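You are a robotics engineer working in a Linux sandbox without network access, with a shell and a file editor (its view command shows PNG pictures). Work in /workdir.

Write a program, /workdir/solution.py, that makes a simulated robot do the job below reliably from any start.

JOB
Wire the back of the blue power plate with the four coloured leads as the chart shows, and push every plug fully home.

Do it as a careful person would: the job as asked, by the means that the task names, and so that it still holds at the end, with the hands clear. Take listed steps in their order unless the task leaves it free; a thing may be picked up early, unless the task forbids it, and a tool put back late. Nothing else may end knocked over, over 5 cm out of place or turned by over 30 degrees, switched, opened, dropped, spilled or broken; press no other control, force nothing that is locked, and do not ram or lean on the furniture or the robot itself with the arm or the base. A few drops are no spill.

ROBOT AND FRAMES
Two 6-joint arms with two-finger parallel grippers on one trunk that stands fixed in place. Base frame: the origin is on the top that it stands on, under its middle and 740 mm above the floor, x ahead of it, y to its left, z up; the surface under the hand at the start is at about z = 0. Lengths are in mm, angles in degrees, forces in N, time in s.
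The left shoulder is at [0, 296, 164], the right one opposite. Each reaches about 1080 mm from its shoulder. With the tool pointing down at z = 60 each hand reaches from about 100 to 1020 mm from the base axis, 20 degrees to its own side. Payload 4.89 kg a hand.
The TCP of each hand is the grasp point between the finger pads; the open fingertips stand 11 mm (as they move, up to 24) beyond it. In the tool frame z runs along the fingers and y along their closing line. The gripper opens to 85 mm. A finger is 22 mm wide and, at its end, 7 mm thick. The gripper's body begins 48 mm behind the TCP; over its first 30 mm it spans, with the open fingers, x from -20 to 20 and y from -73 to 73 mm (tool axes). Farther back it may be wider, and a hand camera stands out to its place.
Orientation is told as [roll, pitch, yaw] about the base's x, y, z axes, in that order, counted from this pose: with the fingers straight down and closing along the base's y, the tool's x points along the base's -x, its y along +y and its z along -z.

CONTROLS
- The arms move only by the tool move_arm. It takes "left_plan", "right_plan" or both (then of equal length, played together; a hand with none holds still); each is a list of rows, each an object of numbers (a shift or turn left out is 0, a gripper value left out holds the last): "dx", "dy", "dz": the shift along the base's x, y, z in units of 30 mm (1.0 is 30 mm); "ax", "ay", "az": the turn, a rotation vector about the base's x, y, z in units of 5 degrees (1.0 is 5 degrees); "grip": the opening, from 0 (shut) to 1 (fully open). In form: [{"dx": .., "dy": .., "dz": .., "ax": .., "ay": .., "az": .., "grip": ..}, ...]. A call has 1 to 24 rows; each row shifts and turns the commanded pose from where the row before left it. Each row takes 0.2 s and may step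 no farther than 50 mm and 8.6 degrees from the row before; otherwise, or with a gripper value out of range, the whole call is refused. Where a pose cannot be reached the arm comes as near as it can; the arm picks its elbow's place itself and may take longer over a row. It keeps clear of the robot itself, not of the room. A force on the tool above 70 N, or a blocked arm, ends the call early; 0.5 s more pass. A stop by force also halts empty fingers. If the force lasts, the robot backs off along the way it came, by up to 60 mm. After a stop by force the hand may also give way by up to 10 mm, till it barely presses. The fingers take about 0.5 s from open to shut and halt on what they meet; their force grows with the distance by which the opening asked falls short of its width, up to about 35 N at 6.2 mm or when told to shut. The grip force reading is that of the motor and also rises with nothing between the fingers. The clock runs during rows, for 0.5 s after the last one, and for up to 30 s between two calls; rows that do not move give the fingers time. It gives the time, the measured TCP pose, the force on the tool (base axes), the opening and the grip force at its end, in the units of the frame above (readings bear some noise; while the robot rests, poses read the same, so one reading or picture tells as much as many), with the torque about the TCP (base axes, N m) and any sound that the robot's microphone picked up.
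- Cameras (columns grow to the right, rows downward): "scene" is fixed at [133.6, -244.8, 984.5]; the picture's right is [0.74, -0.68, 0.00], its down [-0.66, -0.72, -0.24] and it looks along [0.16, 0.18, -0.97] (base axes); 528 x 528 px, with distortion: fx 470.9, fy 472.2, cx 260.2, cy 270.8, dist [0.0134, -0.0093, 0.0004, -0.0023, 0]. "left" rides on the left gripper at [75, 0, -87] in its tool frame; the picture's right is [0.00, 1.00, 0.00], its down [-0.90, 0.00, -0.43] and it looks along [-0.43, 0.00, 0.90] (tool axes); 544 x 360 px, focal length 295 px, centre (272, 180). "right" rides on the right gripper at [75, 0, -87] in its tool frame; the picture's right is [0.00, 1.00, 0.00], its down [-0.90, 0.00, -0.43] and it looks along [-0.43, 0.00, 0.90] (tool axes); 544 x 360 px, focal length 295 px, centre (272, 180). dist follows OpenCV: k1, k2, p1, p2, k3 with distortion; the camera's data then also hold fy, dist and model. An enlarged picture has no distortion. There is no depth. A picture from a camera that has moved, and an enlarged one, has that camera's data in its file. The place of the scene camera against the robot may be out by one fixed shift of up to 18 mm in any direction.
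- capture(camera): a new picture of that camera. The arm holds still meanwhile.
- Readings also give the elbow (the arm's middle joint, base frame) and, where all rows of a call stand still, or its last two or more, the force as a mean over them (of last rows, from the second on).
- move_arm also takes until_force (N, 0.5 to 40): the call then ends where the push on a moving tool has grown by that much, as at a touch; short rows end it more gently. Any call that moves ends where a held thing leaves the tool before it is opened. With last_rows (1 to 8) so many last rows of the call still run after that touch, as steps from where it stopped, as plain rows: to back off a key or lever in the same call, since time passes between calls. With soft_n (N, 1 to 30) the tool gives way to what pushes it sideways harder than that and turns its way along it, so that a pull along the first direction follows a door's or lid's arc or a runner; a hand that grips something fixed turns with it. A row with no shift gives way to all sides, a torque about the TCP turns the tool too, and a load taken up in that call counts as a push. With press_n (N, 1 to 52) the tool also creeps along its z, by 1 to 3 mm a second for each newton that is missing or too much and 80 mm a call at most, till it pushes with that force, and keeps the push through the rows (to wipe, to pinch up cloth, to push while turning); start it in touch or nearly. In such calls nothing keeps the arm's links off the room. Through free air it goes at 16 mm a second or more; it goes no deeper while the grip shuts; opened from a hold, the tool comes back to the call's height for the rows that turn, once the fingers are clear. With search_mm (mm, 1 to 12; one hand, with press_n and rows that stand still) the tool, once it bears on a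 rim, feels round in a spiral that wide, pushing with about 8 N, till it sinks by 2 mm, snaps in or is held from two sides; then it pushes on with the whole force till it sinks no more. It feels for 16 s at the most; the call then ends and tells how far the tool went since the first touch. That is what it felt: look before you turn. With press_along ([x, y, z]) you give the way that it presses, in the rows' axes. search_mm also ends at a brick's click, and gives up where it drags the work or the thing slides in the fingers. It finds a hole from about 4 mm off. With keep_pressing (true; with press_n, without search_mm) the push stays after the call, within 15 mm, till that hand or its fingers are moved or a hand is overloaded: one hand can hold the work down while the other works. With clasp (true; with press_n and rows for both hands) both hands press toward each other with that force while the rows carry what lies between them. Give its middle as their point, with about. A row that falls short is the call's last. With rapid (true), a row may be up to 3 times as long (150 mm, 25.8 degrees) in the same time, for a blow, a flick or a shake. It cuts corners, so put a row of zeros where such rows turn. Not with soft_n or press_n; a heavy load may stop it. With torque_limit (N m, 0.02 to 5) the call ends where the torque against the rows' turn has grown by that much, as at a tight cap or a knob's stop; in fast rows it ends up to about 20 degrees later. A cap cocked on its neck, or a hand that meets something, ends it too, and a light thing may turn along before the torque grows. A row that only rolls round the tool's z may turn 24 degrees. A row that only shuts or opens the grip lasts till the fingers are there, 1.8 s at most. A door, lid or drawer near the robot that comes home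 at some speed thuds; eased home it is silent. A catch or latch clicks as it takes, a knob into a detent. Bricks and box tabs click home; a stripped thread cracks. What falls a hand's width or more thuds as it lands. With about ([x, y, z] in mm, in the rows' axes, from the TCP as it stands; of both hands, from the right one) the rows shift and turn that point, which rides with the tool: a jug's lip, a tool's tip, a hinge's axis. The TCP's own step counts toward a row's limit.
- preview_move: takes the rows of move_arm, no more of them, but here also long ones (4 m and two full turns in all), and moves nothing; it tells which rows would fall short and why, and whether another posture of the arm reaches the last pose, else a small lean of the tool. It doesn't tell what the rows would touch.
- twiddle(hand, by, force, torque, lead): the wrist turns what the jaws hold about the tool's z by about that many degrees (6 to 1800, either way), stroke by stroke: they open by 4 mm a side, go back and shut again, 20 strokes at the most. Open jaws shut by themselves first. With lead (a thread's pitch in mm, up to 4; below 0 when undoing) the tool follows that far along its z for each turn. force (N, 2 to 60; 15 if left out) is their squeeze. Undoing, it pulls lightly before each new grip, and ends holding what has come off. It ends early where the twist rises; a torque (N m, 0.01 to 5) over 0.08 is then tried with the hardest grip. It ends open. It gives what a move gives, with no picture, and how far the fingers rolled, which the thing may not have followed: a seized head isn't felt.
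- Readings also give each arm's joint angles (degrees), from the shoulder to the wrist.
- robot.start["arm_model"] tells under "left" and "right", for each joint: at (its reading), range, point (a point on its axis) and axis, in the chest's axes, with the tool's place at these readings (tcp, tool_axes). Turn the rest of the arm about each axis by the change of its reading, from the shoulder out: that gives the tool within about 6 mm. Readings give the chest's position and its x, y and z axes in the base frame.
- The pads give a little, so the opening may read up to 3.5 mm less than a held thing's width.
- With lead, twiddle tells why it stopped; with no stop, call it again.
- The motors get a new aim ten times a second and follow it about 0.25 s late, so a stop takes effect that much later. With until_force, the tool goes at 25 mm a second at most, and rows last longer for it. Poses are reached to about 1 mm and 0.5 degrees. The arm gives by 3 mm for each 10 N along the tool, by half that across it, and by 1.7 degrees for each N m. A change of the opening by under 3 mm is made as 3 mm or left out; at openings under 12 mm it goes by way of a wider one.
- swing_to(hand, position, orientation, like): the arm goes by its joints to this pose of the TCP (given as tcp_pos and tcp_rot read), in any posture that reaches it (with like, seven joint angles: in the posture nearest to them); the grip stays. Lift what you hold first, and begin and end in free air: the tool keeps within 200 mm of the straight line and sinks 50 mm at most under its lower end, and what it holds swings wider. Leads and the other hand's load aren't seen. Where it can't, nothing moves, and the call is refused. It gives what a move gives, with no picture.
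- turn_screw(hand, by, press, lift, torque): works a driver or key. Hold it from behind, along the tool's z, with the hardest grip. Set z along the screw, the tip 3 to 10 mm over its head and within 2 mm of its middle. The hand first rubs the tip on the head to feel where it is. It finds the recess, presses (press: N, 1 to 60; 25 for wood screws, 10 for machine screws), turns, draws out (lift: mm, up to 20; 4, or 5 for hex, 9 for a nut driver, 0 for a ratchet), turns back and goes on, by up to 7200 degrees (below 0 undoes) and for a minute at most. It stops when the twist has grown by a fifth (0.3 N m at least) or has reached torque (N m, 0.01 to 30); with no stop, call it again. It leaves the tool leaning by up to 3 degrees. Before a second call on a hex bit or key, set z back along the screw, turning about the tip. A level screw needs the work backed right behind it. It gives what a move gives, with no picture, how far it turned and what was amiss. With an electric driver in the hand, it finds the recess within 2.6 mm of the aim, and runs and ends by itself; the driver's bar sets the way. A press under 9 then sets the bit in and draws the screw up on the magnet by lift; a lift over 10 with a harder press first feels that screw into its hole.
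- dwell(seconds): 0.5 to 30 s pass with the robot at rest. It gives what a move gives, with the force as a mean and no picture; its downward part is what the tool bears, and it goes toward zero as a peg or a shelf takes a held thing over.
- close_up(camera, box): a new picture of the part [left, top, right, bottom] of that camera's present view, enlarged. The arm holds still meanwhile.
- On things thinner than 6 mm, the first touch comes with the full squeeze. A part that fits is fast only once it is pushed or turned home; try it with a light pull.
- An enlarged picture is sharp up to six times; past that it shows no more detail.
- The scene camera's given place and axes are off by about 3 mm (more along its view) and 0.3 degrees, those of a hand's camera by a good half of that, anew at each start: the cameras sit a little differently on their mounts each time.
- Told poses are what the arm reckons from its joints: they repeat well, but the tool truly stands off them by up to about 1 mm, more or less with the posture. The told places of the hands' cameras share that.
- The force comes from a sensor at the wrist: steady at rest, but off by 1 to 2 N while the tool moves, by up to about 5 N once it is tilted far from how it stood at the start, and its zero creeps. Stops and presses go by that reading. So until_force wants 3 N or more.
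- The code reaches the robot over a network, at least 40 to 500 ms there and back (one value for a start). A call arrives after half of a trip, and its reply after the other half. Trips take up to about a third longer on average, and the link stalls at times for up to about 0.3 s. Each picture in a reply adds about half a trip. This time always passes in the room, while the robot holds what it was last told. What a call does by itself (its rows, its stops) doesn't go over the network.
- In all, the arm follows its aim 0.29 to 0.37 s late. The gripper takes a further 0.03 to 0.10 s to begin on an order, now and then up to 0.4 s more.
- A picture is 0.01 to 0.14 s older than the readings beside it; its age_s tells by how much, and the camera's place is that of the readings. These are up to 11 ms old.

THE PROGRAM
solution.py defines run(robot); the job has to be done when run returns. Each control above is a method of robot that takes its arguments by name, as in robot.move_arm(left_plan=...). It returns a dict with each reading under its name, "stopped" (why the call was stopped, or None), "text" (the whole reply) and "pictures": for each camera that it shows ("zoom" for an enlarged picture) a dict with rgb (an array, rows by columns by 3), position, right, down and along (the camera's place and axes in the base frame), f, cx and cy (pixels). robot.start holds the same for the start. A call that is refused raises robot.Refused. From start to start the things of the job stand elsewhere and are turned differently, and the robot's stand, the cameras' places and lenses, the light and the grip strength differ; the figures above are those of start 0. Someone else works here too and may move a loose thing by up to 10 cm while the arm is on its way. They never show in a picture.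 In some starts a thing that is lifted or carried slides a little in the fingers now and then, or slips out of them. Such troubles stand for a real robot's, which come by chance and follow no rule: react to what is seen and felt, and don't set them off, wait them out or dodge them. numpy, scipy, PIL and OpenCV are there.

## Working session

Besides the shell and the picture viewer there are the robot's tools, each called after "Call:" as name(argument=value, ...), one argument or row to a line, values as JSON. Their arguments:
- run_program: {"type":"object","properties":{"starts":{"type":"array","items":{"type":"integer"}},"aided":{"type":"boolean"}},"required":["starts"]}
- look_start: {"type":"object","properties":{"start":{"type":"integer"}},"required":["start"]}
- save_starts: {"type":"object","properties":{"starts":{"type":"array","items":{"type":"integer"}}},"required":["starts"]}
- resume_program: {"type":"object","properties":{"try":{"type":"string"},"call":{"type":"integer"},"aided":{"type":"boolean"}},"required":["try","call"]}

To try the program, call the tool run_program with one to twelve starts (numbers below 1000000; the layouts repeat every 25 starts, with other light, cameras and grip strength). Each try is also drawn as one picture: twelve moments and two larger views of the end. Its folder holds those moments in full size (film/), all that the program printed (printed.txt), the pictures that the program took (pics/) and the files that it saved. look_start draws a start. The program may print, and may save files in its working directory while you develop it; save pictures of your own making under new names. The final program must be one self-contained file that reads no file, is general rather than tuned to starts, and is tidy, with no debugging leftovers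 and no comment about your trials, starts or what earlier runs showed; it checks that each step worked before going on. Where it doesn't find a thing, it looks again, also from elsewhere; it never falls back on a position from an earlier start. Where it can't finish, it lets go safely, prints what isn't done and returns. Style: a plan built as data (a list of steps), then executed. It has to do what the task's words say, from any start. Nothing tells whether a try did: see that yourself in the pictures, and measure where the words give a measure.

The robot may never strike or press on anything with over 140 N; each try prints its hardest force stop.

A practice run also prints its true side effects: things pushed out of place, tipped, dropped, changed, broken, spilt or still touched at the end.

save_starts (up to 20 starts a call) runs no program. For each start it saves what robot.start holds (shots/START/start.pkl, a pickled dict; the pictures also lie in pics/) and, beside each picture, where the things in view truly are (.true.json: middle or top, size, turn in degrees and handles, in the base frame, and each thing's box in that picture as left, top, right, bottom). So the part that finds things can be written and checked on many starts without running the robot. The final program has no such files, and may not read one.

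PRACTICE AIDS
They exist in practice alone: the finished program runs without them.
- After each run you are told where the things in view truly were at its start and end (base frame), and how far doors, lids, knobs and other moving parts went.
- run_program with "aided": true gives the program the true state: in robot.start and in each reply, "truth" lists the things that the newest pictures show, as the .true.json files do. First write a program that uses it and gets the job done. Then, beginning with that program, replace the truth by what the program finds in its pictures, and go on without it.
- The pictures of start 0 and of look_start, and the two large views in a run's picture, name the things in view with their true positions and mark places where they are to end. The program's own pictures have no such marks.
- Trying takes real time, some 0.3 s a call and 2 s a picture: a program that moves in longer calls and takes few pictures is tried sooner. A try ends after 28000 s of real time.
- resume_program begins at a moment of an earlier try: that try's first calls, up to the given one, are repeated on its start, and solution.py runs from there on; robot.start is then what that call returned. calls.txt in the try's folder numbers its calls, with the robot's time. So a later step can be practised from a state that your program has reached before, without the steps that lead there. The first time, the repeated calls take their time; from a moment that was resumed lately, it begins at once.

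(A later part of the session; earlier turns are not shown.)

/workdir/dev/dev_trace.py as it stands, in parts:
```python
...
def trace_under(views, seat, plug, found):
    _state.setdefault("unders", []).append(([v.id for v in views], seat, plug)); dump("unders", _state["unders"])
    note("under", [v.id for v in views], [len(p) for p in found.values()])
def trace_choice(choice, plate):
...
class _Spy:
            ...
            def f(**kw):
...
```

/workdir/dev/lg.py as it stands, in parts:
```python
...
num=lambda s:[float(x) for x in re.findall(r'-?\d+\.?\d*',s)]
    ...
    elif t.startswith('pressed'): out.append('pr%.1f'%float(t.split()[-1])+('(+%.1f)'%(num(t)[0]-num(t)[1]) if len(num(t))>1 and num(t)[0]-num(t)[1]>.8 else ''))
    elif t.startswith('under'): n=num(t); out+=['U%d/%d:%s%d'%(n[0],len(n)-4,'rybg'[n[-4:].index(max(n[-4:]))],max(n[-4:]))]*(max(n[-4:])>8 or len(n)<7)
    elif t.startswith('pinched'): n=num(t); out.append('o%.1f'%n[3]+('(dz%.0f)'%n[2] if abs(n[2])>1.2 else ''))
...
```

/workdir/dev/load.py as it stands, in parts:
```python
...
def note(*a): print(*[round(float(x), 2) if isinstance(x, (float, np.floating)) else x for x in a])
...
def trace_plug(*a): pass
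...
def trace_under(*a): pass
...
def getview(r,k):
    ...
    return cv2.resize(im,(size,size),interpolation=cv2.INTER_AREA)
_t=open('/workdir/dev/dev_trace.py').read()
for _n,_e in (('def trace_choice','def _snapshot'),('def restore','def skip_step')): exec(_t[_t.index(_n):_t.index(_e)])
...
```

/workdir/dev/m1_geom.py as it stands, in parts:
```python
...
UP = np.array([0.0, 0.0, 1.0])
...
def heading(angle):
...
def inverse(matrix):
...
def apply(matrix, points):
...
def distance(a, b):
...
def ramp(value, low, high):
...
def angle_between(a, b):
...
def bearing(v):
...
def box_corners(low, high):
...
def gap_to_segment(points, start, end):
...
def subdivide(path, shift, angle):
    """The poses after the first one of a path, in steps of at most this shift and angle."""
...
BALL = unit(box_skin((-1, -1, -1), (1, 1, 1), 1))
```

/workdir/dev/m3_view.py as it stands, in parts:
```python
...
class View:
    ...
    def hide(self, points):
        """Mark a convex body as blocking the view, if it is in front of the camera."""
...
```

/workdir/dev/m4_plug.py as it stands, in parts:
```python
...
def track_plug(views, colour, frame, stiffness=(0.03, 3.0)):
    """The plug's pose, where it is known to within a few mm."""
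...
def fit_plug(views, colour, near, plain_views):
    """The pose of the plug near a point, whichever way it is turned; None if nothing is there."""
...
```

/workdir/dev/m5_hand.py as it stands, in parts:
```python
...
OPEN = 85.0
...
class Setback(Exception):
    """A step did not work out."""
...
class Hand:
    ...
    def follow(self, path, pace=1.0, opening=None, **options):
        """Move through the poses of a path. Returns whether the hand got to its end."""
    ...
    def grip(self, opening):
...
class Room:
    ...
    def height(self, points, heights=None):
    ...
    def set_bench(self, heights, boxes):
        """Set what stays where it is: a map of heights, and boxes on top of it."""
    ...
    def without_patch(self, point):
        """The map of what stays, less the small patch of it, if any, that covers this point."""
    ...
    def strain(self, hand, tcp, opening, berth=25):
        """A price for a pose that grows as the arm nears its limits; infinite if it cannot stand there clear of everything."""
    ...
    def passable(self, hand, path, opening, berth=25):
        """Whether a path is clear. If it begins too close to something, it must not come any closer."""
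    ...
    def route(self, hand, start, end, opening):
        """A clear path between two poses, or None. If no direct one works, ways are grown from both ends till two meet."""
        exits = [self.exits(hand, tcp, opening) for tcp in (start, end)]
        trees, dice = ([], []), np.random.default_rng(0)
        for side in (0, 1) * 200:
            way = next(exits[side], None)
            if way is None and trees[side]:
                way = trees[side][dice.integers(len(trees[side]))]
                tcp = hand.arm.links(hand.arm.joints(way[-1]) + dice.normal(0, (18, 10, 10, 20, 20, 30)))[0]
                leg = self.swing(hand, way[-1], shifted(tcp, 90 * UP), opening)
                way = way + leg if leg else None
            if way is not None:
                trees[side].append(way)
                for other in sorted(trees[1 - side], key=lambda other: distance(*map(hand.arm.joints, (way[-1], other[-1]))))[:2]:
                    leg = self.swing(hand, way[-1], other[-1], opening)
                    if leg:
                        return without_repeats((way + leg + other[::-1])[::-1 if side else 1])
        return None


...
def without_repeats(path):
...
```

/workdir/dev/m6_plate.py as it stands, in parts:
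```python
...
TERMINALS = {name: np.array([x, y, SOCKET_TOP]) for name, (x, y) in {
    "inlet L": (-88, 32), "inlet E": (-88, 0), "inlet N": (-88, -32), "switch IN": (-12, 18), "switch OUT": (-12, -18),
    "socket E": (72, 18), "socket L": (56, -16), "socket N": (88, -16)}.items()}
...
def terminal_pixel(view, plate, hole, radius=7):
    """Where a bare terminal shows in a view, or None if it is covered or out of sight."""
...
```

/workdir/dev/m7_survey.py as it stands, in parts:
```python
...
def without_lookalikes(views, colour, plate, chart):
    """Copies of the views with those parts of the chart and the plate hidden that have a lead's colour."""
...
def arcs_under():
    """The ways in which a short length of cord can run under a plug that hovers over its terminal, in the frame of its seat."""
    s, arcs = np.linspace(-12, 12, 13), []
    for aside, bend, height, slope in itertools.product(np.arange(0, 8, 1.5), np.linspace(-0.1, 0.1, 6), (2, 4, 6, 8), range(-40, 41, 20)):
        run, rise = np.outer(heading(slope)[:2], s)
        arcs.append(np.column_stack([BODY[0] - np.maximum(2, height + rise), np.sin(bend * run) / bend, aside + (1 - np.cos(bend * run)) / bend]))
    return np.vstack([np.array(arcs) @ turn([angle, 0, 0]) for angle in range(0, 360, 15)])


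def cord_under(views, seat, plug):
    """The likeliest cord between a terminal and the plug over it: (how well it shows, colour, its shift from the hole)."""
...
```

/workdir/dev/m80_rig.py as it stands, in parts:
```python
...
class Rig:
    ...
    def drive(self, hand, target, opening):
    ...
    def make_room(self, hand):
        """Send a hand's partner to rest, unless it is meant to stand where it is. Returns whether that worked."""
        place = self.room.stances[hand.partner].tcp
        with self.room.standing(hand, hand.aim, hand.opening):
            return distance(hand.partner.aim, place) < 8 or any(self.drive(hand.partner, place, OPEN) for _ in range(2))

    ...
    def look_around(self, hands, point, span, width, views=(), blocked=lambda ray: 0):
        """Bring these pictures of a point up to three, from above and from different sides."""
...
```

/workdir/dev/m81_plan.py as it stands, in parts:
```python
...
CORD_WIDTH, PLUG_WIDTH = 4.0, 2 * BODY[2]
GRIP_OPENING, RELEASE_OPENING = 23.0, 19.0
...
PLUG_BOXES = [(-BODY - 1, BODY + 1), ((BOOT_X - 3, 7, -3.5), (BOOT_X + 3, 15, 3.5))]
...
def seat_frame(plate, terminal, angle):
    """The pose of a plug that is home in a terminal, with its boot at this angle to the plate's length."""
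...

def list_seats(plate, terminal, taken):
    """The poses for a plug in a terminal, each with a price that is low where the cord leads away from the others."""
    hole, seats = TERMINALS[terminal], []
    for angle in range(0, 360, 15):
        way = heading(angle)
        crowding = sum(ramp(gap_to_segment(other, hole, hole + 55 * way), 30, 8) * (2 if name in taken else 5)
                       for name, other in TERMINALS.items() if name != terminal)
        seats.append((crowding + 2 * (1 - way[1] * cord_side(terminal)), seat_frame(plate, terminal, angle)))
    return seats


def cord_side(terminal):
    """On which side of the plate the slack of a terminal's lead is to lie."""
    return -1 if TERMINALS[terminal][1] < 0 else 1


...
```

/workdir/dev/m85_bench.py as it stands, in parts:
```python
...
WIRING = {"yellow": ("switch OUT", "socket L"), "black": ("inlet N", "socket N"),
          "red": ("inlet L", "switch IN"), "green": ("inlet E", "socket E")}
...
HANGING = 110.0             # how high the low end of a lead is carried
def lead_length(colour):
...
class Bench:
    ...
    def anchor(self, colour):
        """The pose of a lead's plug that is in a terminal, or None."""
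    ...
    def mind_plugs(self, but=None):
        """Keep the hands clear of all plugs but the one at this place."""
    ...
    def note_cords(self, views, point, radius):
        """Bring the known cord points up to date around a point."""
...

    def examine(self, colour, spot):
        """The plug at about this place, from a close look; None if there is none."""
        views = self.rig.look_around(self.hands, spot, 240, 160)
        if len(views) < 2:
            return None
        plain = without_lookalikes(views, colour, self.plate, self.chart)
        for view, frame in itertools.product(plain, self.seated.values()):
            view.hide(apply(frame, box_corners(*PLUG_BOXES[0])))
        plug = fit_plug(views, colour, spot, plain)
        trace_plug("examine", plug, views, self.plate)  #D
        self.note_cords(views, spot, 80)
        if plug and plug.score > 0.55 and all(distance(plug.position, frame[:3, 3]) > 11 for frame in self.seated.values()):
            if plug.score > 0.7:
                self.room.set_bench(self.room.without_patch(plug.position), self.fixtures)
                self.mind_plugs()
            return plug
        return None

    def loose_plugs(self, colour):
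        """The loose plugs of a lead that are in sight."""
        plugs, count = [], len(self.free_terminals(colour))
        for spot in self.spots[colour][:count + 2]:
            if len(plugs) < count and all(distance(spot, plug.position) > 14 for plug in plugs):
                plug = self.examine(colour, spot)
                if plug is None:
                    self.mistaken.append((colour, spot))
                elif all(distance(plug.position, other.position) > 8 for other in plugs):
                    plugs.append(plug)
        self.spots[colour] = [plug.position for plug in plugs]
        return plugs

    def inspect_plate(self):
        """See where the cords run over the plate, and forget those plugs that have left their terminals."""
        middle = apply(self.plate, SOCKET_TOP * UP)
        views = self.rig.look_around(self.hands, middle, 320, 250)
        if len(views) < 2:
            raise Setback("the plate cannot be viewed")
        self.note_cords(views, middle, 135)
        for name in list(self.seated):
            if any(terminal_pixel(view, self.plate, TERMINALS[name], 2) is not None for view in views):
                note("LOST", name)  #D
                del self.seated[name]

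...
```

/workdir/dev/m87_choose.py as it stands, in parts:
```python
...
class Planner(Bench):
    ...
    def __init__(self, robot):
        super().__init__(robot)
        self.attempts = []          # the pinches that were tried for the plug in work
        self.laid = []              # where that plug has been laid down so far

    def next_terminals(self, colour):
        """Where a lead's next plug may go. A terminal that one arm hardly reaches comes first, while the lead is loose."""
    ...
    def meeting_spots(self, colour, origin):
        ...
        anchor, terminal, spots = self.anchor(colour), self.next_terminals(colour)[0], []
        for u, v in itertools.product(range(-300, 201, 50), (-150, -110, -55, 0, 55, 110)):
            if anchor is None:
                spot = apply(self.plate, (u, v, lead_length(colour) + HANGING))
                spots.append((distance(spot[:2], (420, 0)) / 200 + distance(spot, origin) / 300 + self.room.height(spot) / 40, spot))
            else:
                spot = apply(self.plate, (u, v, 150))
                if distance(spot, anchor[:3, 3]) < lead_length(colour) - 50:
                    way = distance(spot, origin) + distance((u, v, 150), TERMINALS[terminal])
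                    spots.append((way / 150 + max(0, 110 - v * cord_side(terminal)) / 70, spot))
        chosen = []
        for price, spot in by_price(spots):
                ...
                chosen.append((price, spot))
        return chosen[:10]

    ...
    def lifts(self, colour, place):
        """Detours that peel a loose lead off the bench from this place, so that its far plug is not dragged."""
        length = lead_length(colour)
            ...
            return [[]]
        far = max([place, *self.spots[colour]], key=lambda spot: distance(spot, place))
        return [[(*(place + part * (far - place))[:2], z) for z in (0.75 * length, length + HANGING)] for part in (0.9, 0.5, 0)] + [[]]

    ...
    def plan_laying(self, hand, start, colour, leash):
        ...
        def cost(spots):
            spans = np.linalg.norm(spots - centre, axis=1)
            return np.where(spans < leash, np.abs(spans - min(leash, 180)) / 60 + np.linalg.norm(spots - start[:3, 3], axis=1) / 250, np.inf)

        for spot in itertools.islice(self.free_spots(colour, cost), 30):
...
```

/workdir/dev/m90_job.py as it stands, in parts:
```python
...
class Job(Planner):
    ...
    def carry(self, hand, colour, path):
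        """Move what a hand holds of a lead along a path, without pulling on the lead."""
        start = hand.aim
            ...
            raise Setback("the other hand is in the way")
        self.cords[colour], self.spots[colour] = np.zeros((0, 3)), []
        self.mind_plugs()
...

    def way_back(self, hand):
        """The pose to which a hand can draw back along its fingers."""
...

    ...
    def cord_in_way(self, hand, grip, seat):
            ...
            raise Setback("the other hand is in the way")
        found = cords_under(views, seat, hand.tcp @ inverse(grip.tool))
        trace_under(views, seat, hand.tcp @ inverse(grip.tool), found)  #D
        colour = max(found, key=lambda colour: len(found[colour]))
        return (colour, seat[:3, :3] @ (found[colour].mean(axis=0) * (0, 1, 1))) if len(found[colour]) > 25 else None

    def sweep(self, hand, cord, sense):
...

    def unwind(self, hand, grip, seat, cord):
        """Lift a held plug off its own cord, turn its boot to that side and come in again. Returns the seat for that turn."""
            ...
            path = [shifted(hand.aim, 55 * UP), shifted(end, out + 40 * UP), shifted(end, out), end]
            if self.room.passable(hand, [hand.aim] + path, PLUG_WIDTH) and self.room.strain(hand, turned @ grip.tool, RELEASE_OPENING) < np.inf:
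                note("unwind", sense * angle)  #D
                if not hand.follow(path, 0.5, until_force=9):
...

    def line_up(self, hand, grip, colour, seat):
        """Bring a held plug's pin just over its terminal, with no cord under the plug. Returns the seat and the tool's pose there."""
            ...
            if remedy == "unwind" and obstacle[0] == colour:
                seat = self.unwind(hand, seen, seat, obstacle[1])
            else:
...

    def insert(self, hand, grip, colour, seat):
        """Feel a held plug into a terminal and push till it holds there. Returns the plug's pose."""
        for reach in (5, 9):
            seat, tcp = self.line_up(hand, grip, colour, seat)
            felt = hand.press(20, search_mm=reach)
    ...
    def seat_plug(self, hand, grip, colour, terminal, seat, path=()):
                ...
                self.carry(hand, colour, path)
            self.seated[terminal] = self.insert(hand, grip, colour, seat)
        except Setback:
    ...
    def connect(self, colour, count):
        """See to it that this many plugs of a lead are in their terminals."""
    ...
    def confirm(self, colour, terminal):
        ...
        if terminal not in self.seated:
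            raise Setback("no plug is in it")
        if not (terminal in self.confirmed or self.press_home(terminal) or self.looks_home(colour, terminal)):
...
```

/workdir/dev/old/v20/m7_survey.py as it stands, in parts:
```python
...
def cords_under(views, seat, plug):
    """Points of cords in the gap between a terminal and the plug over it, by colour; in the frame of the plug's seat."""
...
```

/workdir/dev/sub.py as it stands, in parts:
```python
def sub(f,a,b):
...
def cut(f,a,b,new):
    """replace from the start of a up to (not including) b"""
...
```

```bash
cd /workdir/dev && cat > e.py <<'E'
from sub import *
# cord check
sub('m90_job.py','''        found = cords_under(views, seat, hand.tcp @ inverse(grip.tool))
        trace_under(views, seat, hand.tcp @ inverse(grip.tool), found)  #D
        colour = max(found, key=lambda colour: len(found[colour]))
        return (colour, seat[:3, :3] @ (found[colour].mean(axis=0) * (0, 1, 1))) if len(found[colour]) > 25 else None
''','''        score, colour, shift = cord_under(views, seat, hand.tcp @ inverse(grip.tool))
        trace_under(views, seat, hand.tcp @ inverse(grip.tool), (score, colour, shift))  #D
        return (colour, shift * (1, 1, 0)) if score > 0.35 else None
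''')
sub('dev_trace.py','''[len(p) for p in found.values()])''','''found[1], found[0], found[2])''')
sub('lg.py','''n=num(t); out+=['U%d/%d:%s%d'%(n[0],len(n)-4,'rybg'[n[-4:].index(max(n[-4:]))],max(n[-4:]))]*(max(n[-4:])>8 or len(n)<7)''',
 '''n=num(t); out+=['U%d/%d:%s%.2f'%(n[0],len(n)-4,t.split('] ')[1][0],n[-4])]*(n[-4]>.2 or len(n)<7)''')
sub('m7_survey.py','itertools.product(np.arange(0, 8, 1.5),','itertools.product(np.arange(0.1, 8, 1.5),')
# seats
cut('m81_plan.py','def list_seats','def cord_side','''def crowding(terminal, angle, taken):
    """A price for a cord that leaves a terminal at this angle to the plate's length, toward others and above all free ones."""
    hole = TERMINALS[terminal]
    return sum(ramp(gap_to_segment(other, hole, hole + 55 * heading(angle)), 30, 8) * (2 if name in taken else 5)
               for name, other in TERMINALS.items() if name != terminal)


def list_seats(plate, terminal, taken):
    """The poses for a plug in a terminal, each with a price that is low where the cord leads away from the others."""
    return [(crowding(terminal, angle, taken) + 2 * (1 - heading(angle)[1] * cord_side(terminal)), seat_frame(plate, terminal, angle))
            for angle in range(0, 360, 15)]


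''')
sub('m90_job.py','def unwind(self, hand, grip, seat, cord):','def unwind(self, hand, grip, terminal, seat, cord):')
sub('m90_job.py','''            if self.room.passable(hand, [hand.aim] + path, PLUG_WIDTH) and self.room.strain(hand, turned @ grip.tool, RELEASE_OPENING) < np.inf:
''','''            aimed_well = angle == 0 or crowding(terminal, bearing((inverse(self.plate) @ turned)[:, 1]), self.seated) < 2.5
            if (aimed_well and self.room.passable(hand, [hand.aim] + path, PLUG_WIDTH)
                    and self.room.strain(hand, turned @ grip.tool, RELEASE_OPENING) < np.inf):
''')
sub('m90_job.py','def line_up(self, hand, grip, colour, seat):','def line_up(self, hand, grip, colour, terminal, seat):')
sub('m90_job.py','self.unwind(hand, seen, seat,','self.unwind(hand, seen, terminal, seat,')
sub('m90_job.py','def insert(self, hand, grip, colour, seat):','def insert(self, hand, grip, colour, terminal, seat):')
sub('m90_job.py','self.line_up(hand, grip, colour, seat)','self.line_up(hand, grip, colour, terminal, seat)')
sub('m90_job.py','self.insert(hand, grip, colour, seat)','self.insert(hand, grip, colour, terminal, seat)')
# second, tighter look
cut('m85_bench.py','    def examine','    def loose_plugs','''    def look_for_plug(self, colour, spot, width):
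        """The best fit of a loose plug in new pictures of this width around a place, or None; and the pictures."""
        views = self.rig.look_around(self.hands, spot, 240, width)
        plain = without_lookalikes(views, colour, self.plate, self.chart)
        for view, frame in itertools.product(plain, self.seated.values()):
            view.hide(apply(frame, box_corners(*PLUG_BOXES[0])))
        plug = fit_plug(views, colour, spot, plain) if len(views) > 1 else None
        trace_plug("examine", plug, views, self.plate)  #D
        loose = plug and all(distance(plug.position, frame[:3, 3]) > 11 for frame in self.seated.values())
        return plug if loose else None, views

    def examine(self, colour, spot):
        """The plug at about this place, from a close look and if in doubt a closer one; None if there is none."""
        plug, views = self.look_for_plug(colour, spot, 160)
        if len(views) > 1:
            self.note_cords(views, spot, 80)
        if plug and 0.42 < plug.score < 0.65:
            plug = max(filter(None, [plug, self.look_for_plug(colour, plug.position, 75)[0]]), key=lambda fit: fit.score)
        if plug and plug.score > 0.7:
            self.room.set_bench(self.room.without_patch(plug.position), self.fixtures)
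            self.mind_plugs()
        return plug if plug and plug.score > 0.55 else None

''')
cut('m85_bench.py','        for name in list(self.seated):',None,'''        self.forget_bare(views)

    def forget_bare(self, views):
        for name in list(self.seated):
            if any(terminal_pixel(view, self.plate, TERMINALS[name], 2) is not None for view in views):
                note("LOST", name)  #D
                del self.seated[name]

    def looks_home(self, colour, terminal):
        """Whether a close look shows a plug down on its terminal. Also notes which way it has swivelled."""
        middle = self.seated[terminal][:3, 3]
        views = self.rig.look_around(self.hands, middle, 240, 80)
        self.forget_bare(views)
        if len(views) < 2 or terminal not in self.seated:
            raise Setback("the plug is not to be seen in its terminal")
        plug = max((track_plug(views, colour, seat_frame(self.plate, terminal, angle), (0.03, 30.0)) for angle in range(0, 360, 30)),
                   key=lambda fit: fit.score)
        trace_plug("seated", plug, views, self.plate, self.seated[terminal])  #D
        if plug.score > 0.5:
            self.seated[terminal] = seat_frame(self.plate, terminal, bearing((inverse(self.plate) @ plug.frame)[:, 1]))
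        self.note_cords(views, middle, 40)
        return plug.position[2] < middle[2] + 0.8
''')
# meeting spots, laying side, lifts
cut('m87_choose.py','        for u, v in itertools.product(range(-300, 201, 50)','        chosen = []','''        for u, v in itertools.product(range(-300, 201, 50), (-150, -110, -55, 0, 55, 110)):
            spot = apply(self.plate, (u, v, lead_length(colour) + HANGING if anchor is None else 150))
            cramp = sum(4 * ramp(distance(spot[:2], hand.arm.base[:2]), 300, 200) for hand in self.hands)
            if anchor is None:
                spots.append((cramp + distance(spot[:2], (420, 0)) / 200 + distance(spot, origin) / 300 + self.room.height(spot) / 40, spot))
            elif distance(spot, anchor[:3, 3]) < lead_length(colour) - 50:
                way = distance(spot, origin) + distance((u, v, 150), TERMINALS[terminal])
                spots.append((cramp + way / 150 + max(0, 110 - v * cord_side(terminal)) / 70, spot))
''')
sub('m87_choose.py','''        """Detours that peel a loose lead off the bench from this place, so that its far plug is not dragged."""''',
'''        """Detours that peel a loose lead off the bench from this place. One that has been caught is drawn out lengthwise."""''')
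sub('m87_choose.py','''        return [[(*(place + part * (far - place))[:2], z) for z in (0.75 * length, length + HANGING)] for part in (0.9, 0.5, 0)] + [[]]''',
'''        parts = (-0.7, -0.5, -0.3, 0) if colour in self.caught else (0.9, 0.5, 0)
        return [[(*(place + part * (far - place))[:2], z) for z in (0.75 * length, length + HANGING)] for part in parts] + [[]]''')
sub('m87_choose.py','''        self.laid = []              # where that plug has been laid down so far
''','''        self.laid = []              # where that plug has been laid down so far
        self.caught = set()         # the leads that have been caught on something
''')
sub('m87_choose.py','''            return np.where(spans < leash, np.abs(spans - min(leash, 180)) / 60 + np.linalg.norm(spots - start[:3, 3], axis=1) / 250, np.inf)
''','''            prices = np.abs(spans - min(leash, 180)) / 60 + np.linalg.norm(spots - start[:3, 3], axis=1) / 250
            astray = ramp(apply(inverse(self.plate), spots)[:, 1] * cord_side(WIRING[colour][0]), 60, -60)
            return np.where(spans < leash, prices + (0 if anchor is None else 4) * astray, np.inf)
''')
# carry: go back the way it came
cut('m90_job.py','        self.cords[colour], self.spots[colour] = np.zeros((0, 3)), []','    def way_back','''        spots, self.cords[colour], self.spots[colour] = self.spots[colour], np.zeros((0, 3)), []
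        self.mind_plugs()
        arrived = hand.follow(path, 0.7, until_force=9)
        if not hand.holding:
            raise Setback("the lead slipped out of the fingers")
        if not arrived:
            steps = [start] + subdivide([start] + path, 15, 5)
            here = np.argmin([distance(apply(step, 100 * BALL), apply(hand.aim, 100 * BALL)) for step in steps])
            hand.follow(steps[here::-1], 0.7)
            self.spots[colour] = spots
            self.caught.add(colour)
            raise Setback("the lead is caught")

''')
sub('m90_job.py','''along a path, without pulling on the lead."""''','''along a path. If the lead is caught, the hand goes back."""')
cut('m90_job.py','''        if terminal not in self.seated:
            raise Setback("no plug is in it")''','        if not (terminal in self.confirmed','''        if terminal not in self.seated:
            self.connect(colour, 2)
''')
sub('m90_job.py','self.confirm, (colour, name)) for','self.confirm, (colour, name), 3) for')
# routes with preview
sub('m5_hand.py','''    def route(self, hand, start, end, opening):
        """A clear path between two poses, or None. If no direct one works, ways are grown from both ends till two meet."""''',
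'''    def routes(self, hand, start, end, opening):
        """Clear paths between two poses: first direct ones, then ways that are grown from both ends till two meet."""''')
sub('m5_hand.py','''                        return without_repeats((way + leg + other[::-1])[::-1 if side else 1])
        return None
''','''                        yield without_repeats((way + leg + other[::-1])[::-1 if side else 1])
                        break
''')
sub('m90_job.py','room.route(giver, self.way_back(giver), room.rests[giver], OPEN)','any(room.routes(giver, self.way_back(giver), room.rests[giver], OPEN))')
sub('m80_rig.py','''    def drive(self, hand, target, opening):
        path = self.room.route(hand, hand.aim, target, opening)
''','''    def drive(self, hand, target, opening, tries=3):
        path = next(filter(hand.can_reach, itertools.islice(self.room.routes(hand, hand.aim, target, opening), tries)), None)
''')
sub('m80_rig.py','self.drive(hand.partner, place, OPEN)','self.drive(hand.partner, place, OPEN, 30)')
E
python3 e.py; grep -n "route(" m*.py; python3 build.py; python3 lint.py; cat > q.py <<'E'
from load import *
for d in sorted(glob.glob('/workdir/runs/021*')):
    r=d.split('/')[-1]; plate=pickle.load(open(d+'/bench.pkl','rb'))[0]
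    for p in pickle.load(open(d+'/plugs.pkl','rb')):
        if p[0]=='seated':
            name=min(TERMINALS,key=lambda n:distance(apply(plate,TERMINALS[n]),p[3][:3,3])); views=[getview(r,k) for k in p[1]]; t=time.time()
            plug=max((track_plug(views,p[2],seat_frame(plate,name,a),(0.03,30.)) for a in range(0,360,30)),key=lambda f:f.score); f=inverse(plate)@plug.frame
            print(r[-3:],p[1][0],name,'%.2f z%.1f tilt%.0f yaw%.0f'%(plug.score,f[2,3]-59,angle_between(f[:3,0],-UP),bearing(f[:,1])),any(terminal_pixel(v,plate,TERMINALS[name],2) is not None for v in views),'%.1fs'%(time.time()-t))
E
python3 q.py
```

```text
m5_hand.py:342:    def route(self, hand, start, end, opening):
m80_rig.py:23:        path = self.room.route(hand, hand.aim, target, opening)
m90_job.py:131:                free_to_go = delivery and room.route(giver, self.way_back(giver), room.rests[giver], OPEN)
2385 lines
undefined cords_under in cord_in_way
unused {'cord_under', 'size'}
self? {'CELL', 'CORNER', 'SCALE'}
once ['__getattr__', 'cord_under'] longest 280
103 166 socket N 0.71 z0.0 tilt3 yaw-47 False 0.7s
103 338 socket E 0.83 z3.2 tilt2 yaw28 False 0.6s
103 341 socket E 0.83 z2.4 tilt2 yaw10 False 0.6s
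103 347 socket L 0.77 z-0.8 tilt1 yaw50 False 0.6s
103 350 socket N 0.65 z-0.3 tilt1 yaw-50 False 0.8s
110 375 inlet L 0.73 z-0.3 tilt1 yaw90 False 0.6s
110 520 socket E 0.80 z0.1 tilt2 yaw-165 False 0.6s
110 585 socket E 0.84 z-0.0 tilt2 yaw-164 False 0.6s
113 345 socket E 0.77 z0.1 tilt3 yaw121 False 0.6s
113 351 inlet L 0.67 z0.1 tilt2 yaw106 False 0.6s
116 94 switch OUT 0.79 z1.4 tilt2 yaw85 False 0.6s
116 490 inlet N 0.66 z-0.9 tilt1 yaw-109 False 0.7s
117 354 socket E 0.74 z0.1 tilt4 yaw148 False 0.6s
117 398 socket E 0.77 z-0.1 tilt3 yaw152 False 0.6s
119 323 socket E 0.78 z-1.4 tilt1 yaw91 False 0.6s
122 116 switch OUT 0.38 z0.8 tilt5 yaw-89 True 0.6s
122 119 socket L 0.81 z-0.7 tilt2 yaw-167 False 0.6s
122 298 switch IN 0.78 z-0.1 tilt1 yaw105 False 0.6s
122 460 switch IN 0.76 z-0.4 tilt2 yaw105 False 0.6s
122 539 switch IN 0.76 z-0.9 tilt1 yaw109 False 0.6s  File "/workdir/dev/e.py", line 149
    ''')
    ^
SyntaxError: unterminated triple-quoted string literal (detected at line 150)
```

```bash
cd /workdir/dev && python3 - <<'X'
s=open('e.py').read().replace('the hand goes back."""\')','the hand goes back."""\'\'\')'); open('e.py','w').write(s)
X
python3 e.py; grep -n "route(" m*.py; python3 build.py; python3 lint.py; python3 t13.py 021_start110:1311,1345,1378,1411,220,420 021_start117:143,441,1102
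```

```text
2405 lines
unused {'size'}
self? {'CORNER', 'CELL', 'SCALE'}
once ['__getattr__'] longest 280
110/220 y2 right p5.1 [14 78] cord11 t15 o22 LAY 7+0s
110/420 b1 park [-20 130 6] right p0.1 [292 -15] PIN22 t0 o22 LAY 4+0s
110/1311 b2 right p0.7 [178 97] PIN22 t2 o22 m17.7 [50 110] s0 twist 445 inlet N -105 p2.0 4+0s
110/1345 b2 right p1.1 [181 132] PIN22 t1 o22 m17.6 [50 110] s0 twist 445 inlet N -105 p2.0 4+0s
110/1378 b2 right p1.4 [251 109] PIN22 t4 o22 m18.3 [50 110] s0 twist 452 inlet N -105 p2.0 4+0s
110/1411 b2 right p1.3 [311 44] PIN22 t1 o22 m19.3 [50 110] s0 twist 446 inlet N -105 p2.0 4+0s
117/143 y2 right p7.1 [ 96 -186] cord-23 t30 o22 m15.3 [-0 55] s30 NONE 4+1s
117/441 b2 right p3.5 [-125 -77] PIN-23 t29 o22 m10.5 [-100 55] s-15 twist -261 inlet N 165 p3.8 6+1s
117/1102 r2 right p1.2 [37 124] PIN22 t2 o22 m10.9 [-50 110] s-15 twist -246 inlet L 150 p1.4 2+0s
```

Call:
run_program(
  starts=[115,120,123,124,125,126,128,131,135,141,142,147],
)

```text
start 115: the program ran to its end; ended at 1646 s after 998 calls; force stops 0; side effects: none; picture: runs/022_start115/film.png
truly, at the start (base frame, mm): red lead middle [346.0, 165.0, 14.0]; red plug middle [300.0, 142.0, 6.0], turned 103.0 degrees; red plug middle [303.0, 102.0, 6.0], turned 43.0 degrees; green lead middle [463.0, 106.0, 11.0]; green plug middle [460.0, 60.0, 6.0], turned -161.0 degrees; green plug middle [361.0, 136.0, 6.0], turned 76.0 degrees; yellow lead middle [261.0, -349.0, 15.0]; yellow plug middle [270.0, -295.0, 6.0], turned -152.0 degrees; yellow plug middle [291.0, -442.0, 6.0], turned -94.0 degrees; black lead middle [321.0, -384.0, 16.0]; black plug middle [268.0, -362.0, 6.0], turned -95.0 degrees; black plug middle [287.0, -495.0, 6.0], turned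 -62.0 degrees; wiring chart middle [654.0, -157.0, 133.0], turned -88.0 degrees; light bulb middle [468.0, 226.0, 41.0], turned -89.0 degrees; clamped power plate middle [358.0, -152.0, 25.0], turned -89.0 degrees; shade ring middle [369.0, 189.0, 8.0], turned -89.0 degrees
truly, at the end (base frame, mm): red lead middle [435.0, -132.0, 49.0]; red plug middle [389.0, -63.0, 54.0], turned -88.0 degrees; red plug middle [376.0, -140.0, 54.0], turned -105.0 degrees; green lead middle [419.0, -169.0, 47.0]; green plug middle [379.0, -224.0, 54.0], turned -104.0 degrees; green plug middle [356.0, -65.0, 54.0], turned -133.0 degrees; yellow lead middle [303.0, -177.0, 39.0]; yellow plug middle [342.0, -208.0, 54.0], turned 62.0 degrees; yellow plug middle [338.0, -140.0, 54.0], turned 78.0 degrees; black lead middle [261.0, -141.0, 35.0]; black plug middle [323.0, -65.0, 54.0], turned 93.0 degrees; black plug middle [343.0, -240.0, 54.0], turned 46.0 degrees

start 120: the program ran to its end; ended at 1922 s after 1212 calls; force stops 0; side effects: none; picture: runs/022_start120/film.png
truly, at the start (base frame, mm): red lead middle [329.0, 140.0, 5.0]; red plug middle [230.0, 165.0, 11.0], turned -82.0 degrees; red plug middle [423.0, 93.0, 7.0], turned -101.0 degrees; green lead middle [364.0, 252.0, 10.0]; green plug middle [300.0, 290.0, 6.0], turned 146.0 degrees; green plug middle [402.0, 152.0, 6.0], turned 161.0 degrees; yellow lead middle [295.0, -243.0, 12.0]; yellow plug middle [282.0, -162.0, 6.0], turned -124.0 degrees; yellow plug middle [288.0, -200.0, 6.0], turned 164.0 degrees; black lead middle [225.0, -112.0, 3.0]; black plug middle [298.0, -272.0, 6.0], turned 109.0 degrees; black plug middle [181.0, 42.0, 6.0], turned -89.0 degrees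; wiring chart middle [638.0, -49.0, 133.0], turned -78.0 degrees; light bulb middle [389.0, 389.0, 41.0], turned -79.0 degrees; shade ring middle [298.0, 336.0, 8.0], turned -79.0 degrees; cable bush middle [368.0, 476.0, 11.0], turned -79.0 degrees
truly, at the end (base frame, mm): red lead middle [374.0, 73.0, 40.0]; red plug middle [357.0, 90.0, 54.0], turned -94.0 degrees; red plug middle [356.0, 14.0, 54.0], turned 26.0 degrees; green lead middle [393.0, 47.0, 37.0]; green plug middle [325.0, 84.0, 54.0], turned -111.0 degrees; green plug middle [373.0, -69.0, 54.0], turned -63.0 degrees; yellow lead middle [287.0, -68.0, 33.0]; yellow plug middle [321.0, 6.0, 54.0], turned 157.0 degrees; yellow plug middle [335.0, -60.0, 54.0], turned 78.0 degrees; black lead middle [293.0, -37.0, 43.0]; black plug middle [342.0, -92.0, 54.0], turned -167.0 degrees; black plug middle [292.0, 79.0, 54.0], turned 88.0 degrees

start 123: the program ran to its end; ended at 1651 s after 1131 calls; force stops 0; side effects: none; picture: runs/022_start123/film.png
truly, at the start (base frame, mm): red lead middle [157.0, -11.0, 13.0]; red plug middle [131.0, -127.0, 10.0], turned -175.0 degrees; red plug middle [205.0, 102.0, 6.0], turned 92.0 degrees; green lead middle [159.0, -109.0, 4.0]; green plug middle [160.0, 31.0, 6.0], turned 49.0 degrees; green plug middle [215.0, -119.0, 6.0], turned -71.0 degrees; yellow lead middle [448.0, -338.0, 7.0]; yellow plug middle [441.0, -377.0, 7.0], turned -176.0 degrees; yellow plug middle [475.0, -260.0, 6.0], turned 54.0 degrees; black lead middle [323.0, -150.0, 33.0]; black plug middle [237.0, -217.0, 6.0], turned 102.0 degrees; black plug middle [455.0, -139.0, 6.0], turned 23.0 degrees; wiring chart middle [638.0, -107.0, 133.0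], turned -86.0 degrees; clamped power plate middle [347.0, -118.0, 25.0], turned -85.0 degrees; light bulb middle [431.0, 266.0, 41.0], turned -85.0 degrees
truly, at the end (base frame, mm): red lead middle [408.0, -35.0, 74.0]; red plug middle [372.0, -27.0, 54.0], turned -70.0 degrees; red plug middle [365.0, -104.0, 54.0], turned -54.0 degrees; green lead middle [398.0, -83.0, 64.0]; green plug middle [373.0, -188.0, 54.0], turned -99.0 degrees; green plug middle [340.0, -31.0, 54.0], turned -115.0 degrees; yellow lead middle [335.0, -147.0, 64.0]; yellow plug middle [335.0, -175.0, 54.0], turned 95.0 degrees; yellow plug middle [328.0, -109.0, 54.0], turned 159.0 degrees; black lead middle [307.0, -153.0, 52.0]; black plug middle [339.0, -208.0, 54.0], turned 172.0 degrees; black plug middle [307.0, -34.0, 54.0], turned 171.0 degrees

start 124: the program ran to its end; ended at 1676 s after 1046 calls; force stops 0; side effects: none; picture: runs/022_start124/film.png
truly, at the start (base frame, mm): red lead middle [206.0, -68.0, 12.0]; red plug middle [246.0, -135.0, 6.0], turned -140.0 degrees; red plug middle [257.0, 39.0, 6.0], turned 45.0 degrees; green lead middle [426.0, 65.0, 4.0]; green plug middle [292.0, 133.0, 6.0], turned 145.0 degrees; green plug middle [471.0, -70.0, 6.0], turned -40.0 degrees; yellow lead middle [252.0, -370.0, 12.0]; yellow plug middle [291.0, -294.0, 6.0], turned -160.0 degrees; yellow plug middle [296.0, -335.0, 6.0], turned 170.0 degrees; black lead middle [479.0, -379.0, 5.0]; black plug middle [437.0, -398.0, 6.0], turned -35.0 degrees; black plug middle [387.0, -422.0, 6.0], turned 6.0 degrees; wiring chart middle [662.0, -155.0, 133.0], turned -85.0 degrees; light bulb middle [457.0, 244.0, 41.0], turned -85.0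 degrees; shade ring middle [360.0, 201.0, 8.0], turned -85.0 degrees; clamped power plate middle [374.0, -146.0, 25.0], turned -86.0 degrees
truly, at the end (base frame, mm): red lead middle [432.0, -107.0, 54.0]; red plug middle [391.0, -134.0, 54.0], turned 170.0 degrees; red plug middle [401.0, -56.0, 54.0], turned -88.0 degrees; green lead middle [397.0, -115.0, 50.0]; green plug middle [367.0, -59.0, 54.0], turned 139.0 degrees; green plug middle [398.0, -217.0, 54.0], turned -71.0 degrees; yellow lead middle [295.0, -171.0, 30.0]; yellow plug middle [354.0, -136.0, 54.0], turned 81.0 degrees; yellow plug middle [361.0, -203.0, 54.0], turned 69.0 degrees; black lead middle [286.0, -163.0, 32.0]; black plug middle [364.0, -236.0, 54.0], turned 143.0 degrees; black plug middle [335.0, -61.0, 54.0], turned 83.0 degrees

start 125: the program ran to its end; ended at 1544 s after 975 calls; force stops 0; side effects: none; picture: runs/022_start125/film.png
truly, at the start (base frame, mm): red lead middle [398.0, 97.0, 21.0]; red plug middle [449.0, 59.0, 6.0], turned 16.0 degrees; red plug middle [392.0, 153.0, 6.0], turned 3.0 degrees; green lead middle [390.0, -192.0, 19.0]; green plug middle [269.0, -142.0, 6.0], turned 120.0 degrees; green plug middle [498.0, -106.0, 6.0], turned -138.0 degrees; yellow lead middle [283.0, -207.0, 5.0]; yellow plug middle [317.0, -323.0, 6.0], turned 31.0 degrees; yellow plug middle [219.0, -138.0, 6.0], turned 122.0 degrees; black lead middle [469.0, -302.0, 3.0]; black plug middle [484.0, -167.0, 6.0], turned 1.0 degrees; black plug middle [429.0, -432.0, 7.0], turned 162.0 degrees; wiring chart middle [651.0, -77.0, 133.0], turned -85.0 degrees; clamped power plate middle [371.0, -103.0, 25.0], turned -87.0 degrees; light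 bulb middle [444.0, 284.0, 41.0], turned -84.0 degrees
truly, at the end (base frame, mm): red lead middle [433.0, -55.0, 28.0]; red plug middle [400.0, -14.0, 54.0], turned -108.0 degrees; red plug middle [390.0, -89.0, 54.0], turned -54.0 degrees; green lead middle [448.0, -94.0, 33.0]; green plug middle [368.0, -16.0, 54.0], turned -117.0 degrees; green plug middle [395.0, -174.0, 54.0], turned -116.0 degrees; yellow lead middle [369.0, -142.0, 58.0]; yellow plug middle [358.0, -160.0, 54.0], turned 92.0 degrees; yellow plug middle [352.0, -92.0, 54.0], turned 74.0 degrees; black lead middle [388.0, -83.0, 61.0]; black plug middle [334.0, -17.0, 54.0], turned 78.0 degrees; black plug middle [361.0, -191.0, 54.0], turned -16.0 degrees

start 126: the program ran to its end; ended at 2088 s after 1064 calls; force stops 1, the hardest at 70 N; side effects: none; picture: runs/022_start126/film.png
truly, at the start (base frame, mm): red lead middle [448.0, 136.0, 3.0]; red plug middle [458.0, 278.0, 6.0], turned 88.0 degrees; red plug middle [493.0, 23.0, 6.0], turned -30.0 degrees; green lead middle [390.0, 128.0, 31.0]; green plug middle [426.0, 193.0, 7.0], turned 139.0 degrees; green plug middle [440.0, 57.0, 6.0], turned -99.0 degrees; yellow lead middle [415.0, -275.0, 16.0]; yellow plug middle [389.0, -323.0, 6.0], turned -89.0 degrees; yellow plug middle [510.0, -285.0, 6.0], turned -39.0 degrees; black lead middle [410.0, -155.0, 12.0]; black plug middle [384.0, -282.0, 6.0], turned -58.0 degrees; black plug middle [512.0, -25.0, 6.0], turned -166.0 degrees; wiring chart middle [631.0, 49.0, 133.0], turned -81.0 degrees
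truly, at the end (base frame, mm): red lead middle [418.0, 85.0, 32.0]; red plug middle [366.0, 18.0, 54.0], turned -97.0 degrees; red plug middle [367.0, 96.0, 54.0], turned -59.0 degrees; green lead middle [413.0, 50.0, 57.0]; green plug middle [380.0, -64.0, 54.0], turned -64.0 degrees; green plug middle [335.0, 91.0, 54.0], turned -35.0 degrees; yellow lead middle [289.0, -18.0, 40.0]; yellow plug middle [329.0, 12.0, 54.0], turned 84.0 degrees; yellow plug middle [342.0, -55.0, 54.0], turned 91.0 degrees; black lead middle [292.0, 10.0, 58.0]; black plug middle [302.0, 85.0, 54.0], turned 80.0 degrees; black plug middle [348.0, -86.0, 54.0], turned 61.0 degrees; light bulb middle [404.0, 393.0, 41.0], turned -80.0 degrees

start 128: the program ran to its end; ended at 1544 s after 946 calls; force stops 0; side effects: none; picture: runs/022_start128/film.png
truly, at the start (base frame, mm): red lead middle [173.0, -4.0, 6.0]; red plug middle [168.0, -103.0, 6.0], turned -98.0 degrees; red plug middle [181.0, -26.0, 9.0], turned -179.0 degrees; green lead middle [497.0, 93.0, 14.0]; green plug middle [524.0, 106.0, 9.0], turned 50.0 degrees; green plug middle [435.0, 43.0, 6.0], turned -159.0 degrees; yellow lead middle [82.0, -235.0, 5.0]; yellow plug middle [125.0, -286.0, 6.0], turned -23.0 degrees; black lead middle [331.0, -399.0, 18.0]; black plug middle [297.0, -363.0, 6.0], turned -70.0 degrees; black plug middle [237.0, -385.0, 6.0], turned 0.0 degrees; wiring chart middle [567.0, -154.0, 133.0], turned -100.0 degrees; light bulb middle [450.0, 248.0, 41.0], turned -98.0 degrees; shade ring middle [346.0, 227.0, 8.0], turned -98.0 degrees; cable bush middle [457.0, 338.0, 11.0], turned -98.0 degrees; lamp holder middle [367.0, 305.0, 24.0], turned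 -98.0 degrees
truly, at the end (base frame, mm): red lead middle [329.0, -56.0, 48.0]; red plug middle [313.0, -31.0, 54.0], turned -85.0 degrees; red plug middle [288.0, -104.0, 54.0], turned -83.0 degrees; green lead middle [285.0, -85.0, 62.0]; green plug middle [276.0, -187.0, 54.0], turned -99.0 degrees; green plug middle [282.0, -25.0, 54.0], turned -55.0 degrees; yellow lead middle [189.0, -106.0, 29.0]; yellow plug middle [251.0, -98.0, 54.0], turned 61.0 degrees; yellow plug middle [243.0, -166.0, 54.0], turned 72.0 degrees; black lead middle [186.0, -93.0, 42.0]; black plug middle [239.0, -197.0, 54.0], turned 36.0 degrees; black plug middle [248.0, -21.0, 54.0], turned 82.0 degrees

start 131: the program ran to its end; ended at 1916 s after 1028 calls; force stops 0; side effects: none; picture: runs/022_start131/film.png
truly, at the start (base frame, mm): red lead middle [359.0, 190.0, 10.0]; red plug middle [290.0, 199.0, 6.0], turned 46.0 degrees; red plug middle [297.0, 156.0, 6.0], turned 5.0 degrees; green lead middle [416.0, -51.0, 35.0]; green plug middle [444.0, 54.0, 6.0], turned -75.0 degrees; green plug middle [488.0, -141.0, 7.0], turned -173.0 degrees; yellow lead middle [275.0, -335.0, 9.0]; yellow plug middle [351.0, -433.0, 7.0], turned -108.0 degrees; yellow plug middle [231.0, -224.0, 6.0], turned -132.0 degrees; black lead middle [387.0, -283.0, 24.0]; black plug middle [404.0, -346.0, 6.0], turned -115.0 degrees; black plug middle [353.0, -382.0, 6.0], turned -89.0 degrees; wiring chart middle [635.0, -84.0, 133.0], turned -89.0 degrees; light bulb middle [456.0, 283.0, 41.0], turned -88.0 degrees; shade ring middle [357.0, 243.0, 8.0], turned -88.0 degrees; clamped power plate middle [352.0, -97.0, 25.0], turned -88.0 degrees
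truly, at the end (base frame, mm): red lead middle [386.0, -57.0, 65.0]; red plug middle [381.0, -9.0, 54.0], turned -119.0 degrees; red plug middle [370.0, -85.0, 55.0], turned 17.0 degrees; green lead middle [427.0, -81.0, 35.0]; green plug middle [349.0, -10.0, 54.0], turned -132.0 degrees; green plug middle [374.0, -169.0, 54.0], turned -117.0 degrees; yellow lead middle [298.0, -147.0, 48.0]; yellow plug middle [332.0, -86.0, 54.0], turned 86.0 degrees; yellow plug middle [337.0, -154.0, 54.0], turned 74.0 degrees; black lead middle [274.0, -115.0, 30.0]; black plug middle [315.0, -11.0, 54.0], turned 95.0 degrees; black plug middle [339.0, -185.0, 54.0], turned 50.0 degrees; fuse board leaflet middle [609.0, 654.0, 133.0], turned -88.0 degrees

start 135: the program ran to its end; ended at 2236 s after 1185 calls; force stops 0; side effects: none; picture: runs/022_start135/film.png
truly, at the start (base frame, mm): red lead middle [310.0, -242.0, 23.0]; red plug middle [267.0, -165.0, 6.0], turned 170.0 degrees; red plug middle [240.0, -292.0, 6.0], turned -147.0 degrees; green lead middle [299.0, -299.0, 5.0]; green plug middle [370.0, -175.0, 6.0], turned 96.0 degrees; green plug middle [174.0, -375.0, 6.0], turned -170.0 degrees; yellow lead middle [94.0, -735.0, 4.0]; yellow plug middle [83.0, -706.0, 7.0], turned -66.0 degrees; yellow plug middle [189.0, -736.0, 6.0], turned 42.0 degrees; black lead middle [358.0, -623.0, 9.0]; black plug middle [253.0, -741.0, 7.0], turned -114.0 degrees; black plug middle [394.0, -528.0, 6.0], turned 24.0 degrees; light bulb middle [451.0, -91.0, 41.0], turned -96.0 degrees; lamp holder middle [366.0, -37.0, 24.0], turned -96.0 degrees; voltmeter middle [375.0, 53.0, 17.0], turned -116.0 degrees; cable bush middle [455.0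, -1.0, 11.0], turned -96.0 degrees
truly, at the end (base frame, mm): red lead middle [385.0, -420.0, 28.0]; red plug middle [313.0, -442.0, 54.0], turned -98.0 degrees; red plug middle [335.0, -368.0, 54.0], turned -110.0 degrees; green lead middle [335.0, -469.0, 47.0]; green plug middle [305.0, -526.0, 54.0], turned -112.0 degrees; green plug middle [303.0, -365.0, 54.0], turned -126.0 degrees; yellow lead middle [311.0, -447.0, 46.0]; yellow plug middle [277.0, -439.0, 54.0], turned -157.0 degrees; yellow plug middle [272.0, -505.0, 54.0], turned -62.0 degrees; black lead middle [301.0, -489.0, 61.0]; black plug middle [267.0, -537.0, 54.0], turned 57.0 degrees; black plug middle [271.0, -362.0, 54.0], turned -169.0 degrees; fuse board leaflet middle [657.0, 255.0, 133.0], turned -96.0 degrees

start 141: the program ran to its end; ended at 6006 s after 4123 calls; force stops 0; side effects: none; picture: runs/022_start141/film.png
truly, at the start (base frame, mm): red lead middle [426.0, 246.0, 17.0]; red plug middle [509.0, 197.0, 6.0], turned 158.0 degrees; red plug middle [340.0, 215.0, 6.0], turned -170.0 degrees; green lead middle [222.0, 64.0, 5.0]; green plug middle [220.0, -93.0, 6.0], turned 166.0 degrees; green plug middle [284.0, 203.0, 6.0], turned 175.0 degrees; yellow lead middle [426.0, -263.0, 17.0]; yellow plug middle [494.0, -204.0, 6.0], turned -54.0 degrees; yellow plug middle [373.0, -356.0, 6.0], turned -55.0 degrees; black lead middle [370.0, -6.0, 12.0]; black plug middle [245.0, -10.0, 7.0], turned 73.0 degrees; black plug middle [492.0, 14.0, 6.0], turned 63.0 degrees; wiring chart middle [643.0, -174.0, 133.0], turned -92.0 degrees; clamped power plate middle [356.0, -61.0, 25.0], turned -91.0 degrees; light bulb middle [484.0, 312.0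, 41.0], turned -91.0 degrees; shade ring middle [383.0, 279.0, 8.0], turned -91.0 degrees
truly, at the end (base frame, mm): red lead middle [403.0, 27.0, 64.0]; red plug middle [377.0, -49.0, 54.0], turned -69.0 degrees; red plug middle [392.0, 27.0, 54.0], turned 2.0 degrees; green lead middle [382.0, -19.0, 65.0]; green plug middle [375.0, -133.0, 54.0], turned -72.0 degrees; green plug middle [361.0, 27.0, 54.0], turned -70.0 degrees; yellow lead middle [308.0, -93.0, 42.0]; yellow plug middle [339.0, -116.0, 54.0], turned 74.0 degrees; yellow plug middle [339.0, -49.0, 54.0], turned 85.0 degrees; black lead middle [431.0, 109.0, 14.0]; black plug middle [299.0, 27.0, 14.0], turned -89.0 degrees; black plug middle [478.0, 240.0, 9.0], turned 55.0 degrees; light bulb middle [484.0, 312.0, 41.0], turned -91.0 degrees; cable bush middle [480.0, 402.0, 11.0], turned -91.0 degrees
Not done: connect plug 1 of the black lead (the lead is caught).
Not done: connect plug 2 of the black lead (the lead is caught).
Not done: push home the plug of inlet N (the lead is caught).
Not done: push home the plug of socket N (the lead is caught).

start 142: the program ran to its end; ended at 4496 s after 3313 calls; force stops 0; side effects: none; picture: runs/022_start142/film.png
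truly, at the start (base frame, mm): red lead middle [356.0, -365.0, 12.0]; red plug middle [446.0, -452.0, 8.0], turned -70.0 degrees; red plug middle [244.0, -312.0, 6.0], turned -119.0 degrees; green lead middle [278.0, -394.0, 9.0]; green plug middle [191.0, -521.0, 6.0], turned 87.0 degrees; green plug middle [398.0, -347.0, 8.0], turned 44.0 degrees; yellow lead middle [193.0, -820.0, 20.0]; yellow plug middle [135.0, -775.0, 6.0], turned -1.0 degrees; yellow plug middle [197.0, -790.0, 6.0], turned -113.0 degrees; black lead middle [466.0, -685.0, 5.0]; black plug middle [464.0, -588.0, 7.0], turned 9.0 degrees; black plug middle [456.0, -651.0, 9.0], turned 41.0 degrees; light bulb middle [459.0, -141.0, 41.0], turned -90.0 degrees; cable bush middle [454.0, 9.0, 11.0], turned -90.0 degrees; cable bush middle [454.0, -51.0, 11.0], turned -90.0 degrees; fuse board leaflet middle [628.0, 224.0, 133.0], turned -90.0 degrees
truly, at the end (base frame, mm): red lead middle [416.0, -466.0, 53.0]; red plug middle [371.0, -429.0, 54.0], turned 163.0 degrees; red plug middle [358.0, -504.0, 54.0], turned -80.0 degrees; green lead middle [401.0, -488.0, 32.0]; green plug middle [358.0, -588.0, 54.0], turned -80.0 degrees; green plug middle [338.0, -428.0, 55.0], turned 47.0 degrees; yellow lead middle [313.0, -500.0, 55.0]; yellow plug middle [322.0, -573.0, 54.0], turned 90.0 degrees; yellow plug middle [322.0, -504.0, 54.0], turned -88.0 degrees; black lead middle [289.0, -507.0, 55.0]; black plug middle [306.0, -428.0, 54.0], turned 45.0 degrees; black plug middle [322.0, -605.0, 54.0], turned 145.0 degrees; fuse board leaflet middle [628.0, 224.0, 133.0], turned -90.0 degrees

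start 147: the program ran to its end; ended at 2263 s after 1344 calls; force stops 1, the hardest at 75 N; side effects: none; picture: runs/022_start147/film.png
truly, at the start (base frame, mm): red lead middle [299.0, 127.0, 12.0]; red plug middle [228.0, 10.0, 7.0], turned -176.0 degrees; red plug middle [377.0, 219.0, 6.0], turned 27.0 degrees; green lead middle [350.0, 80.0, 10.0]; green plug middle [422.0, -13.0, 6.0], turned -97.0 degrees; green plug middle [212.0, 93.0, 6.0], turned -51.0 degrees; yellow lead middle [297.0, -321.0, 21.0]; yellow plug middle [368.0, -364.0, 6.0], turned -34.0 degrees; yellow plug middle [336.0, -354.0, 6.0], turned -50.0 degrees; black lead middle [277.0, -168.0, 17.0]; black plug middle [399.0, -168.0, 6.0], turned -90.0 degrees; light bulb middle [448.0, 299.0, 41.0], turned -94.0 degrees; wiring chart middle [596.0, -105.0, 133.0], turned -93.0 degrees; shade ring middle [346.0, 270.0, 8.0], turned -94.0 degrees; cable bush middle [449.0, 389.0, 11.0], turned -94.0 degrees; lamp holder middle [361.0, 350.0, 24.0], turned -94.0 degrees
truly, at the end (base frame, mm): red lead middle [375.0, -12.0, 38.0]; red plug middle [344.0, 18.0, 54.0], turned -107.0 degrees; red plug middle [325.0, -57.0, 54.0], turned -78.0 degrees; green lead middle [327.0, -27.0, 49.0]; green plug middle [319.0, -141.0, 54.0], turned -79.0 degrees; yellow lead middle [237.0, -74.0, 31.0]; yellow plug middle [285.0, -122.0, 54.0], turned 63.0 degrees; yellow plug middle [287.0, -54.0, 54.0], turned 70.0 degrees; black lead middle [262.0, -52.0, 52.0]; black plug middle [278.0, 22.0, 54.0], turned 68.0 degrees; black plug middle [283.0, -154.0, 54.0], turned 12.0 degrees
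```

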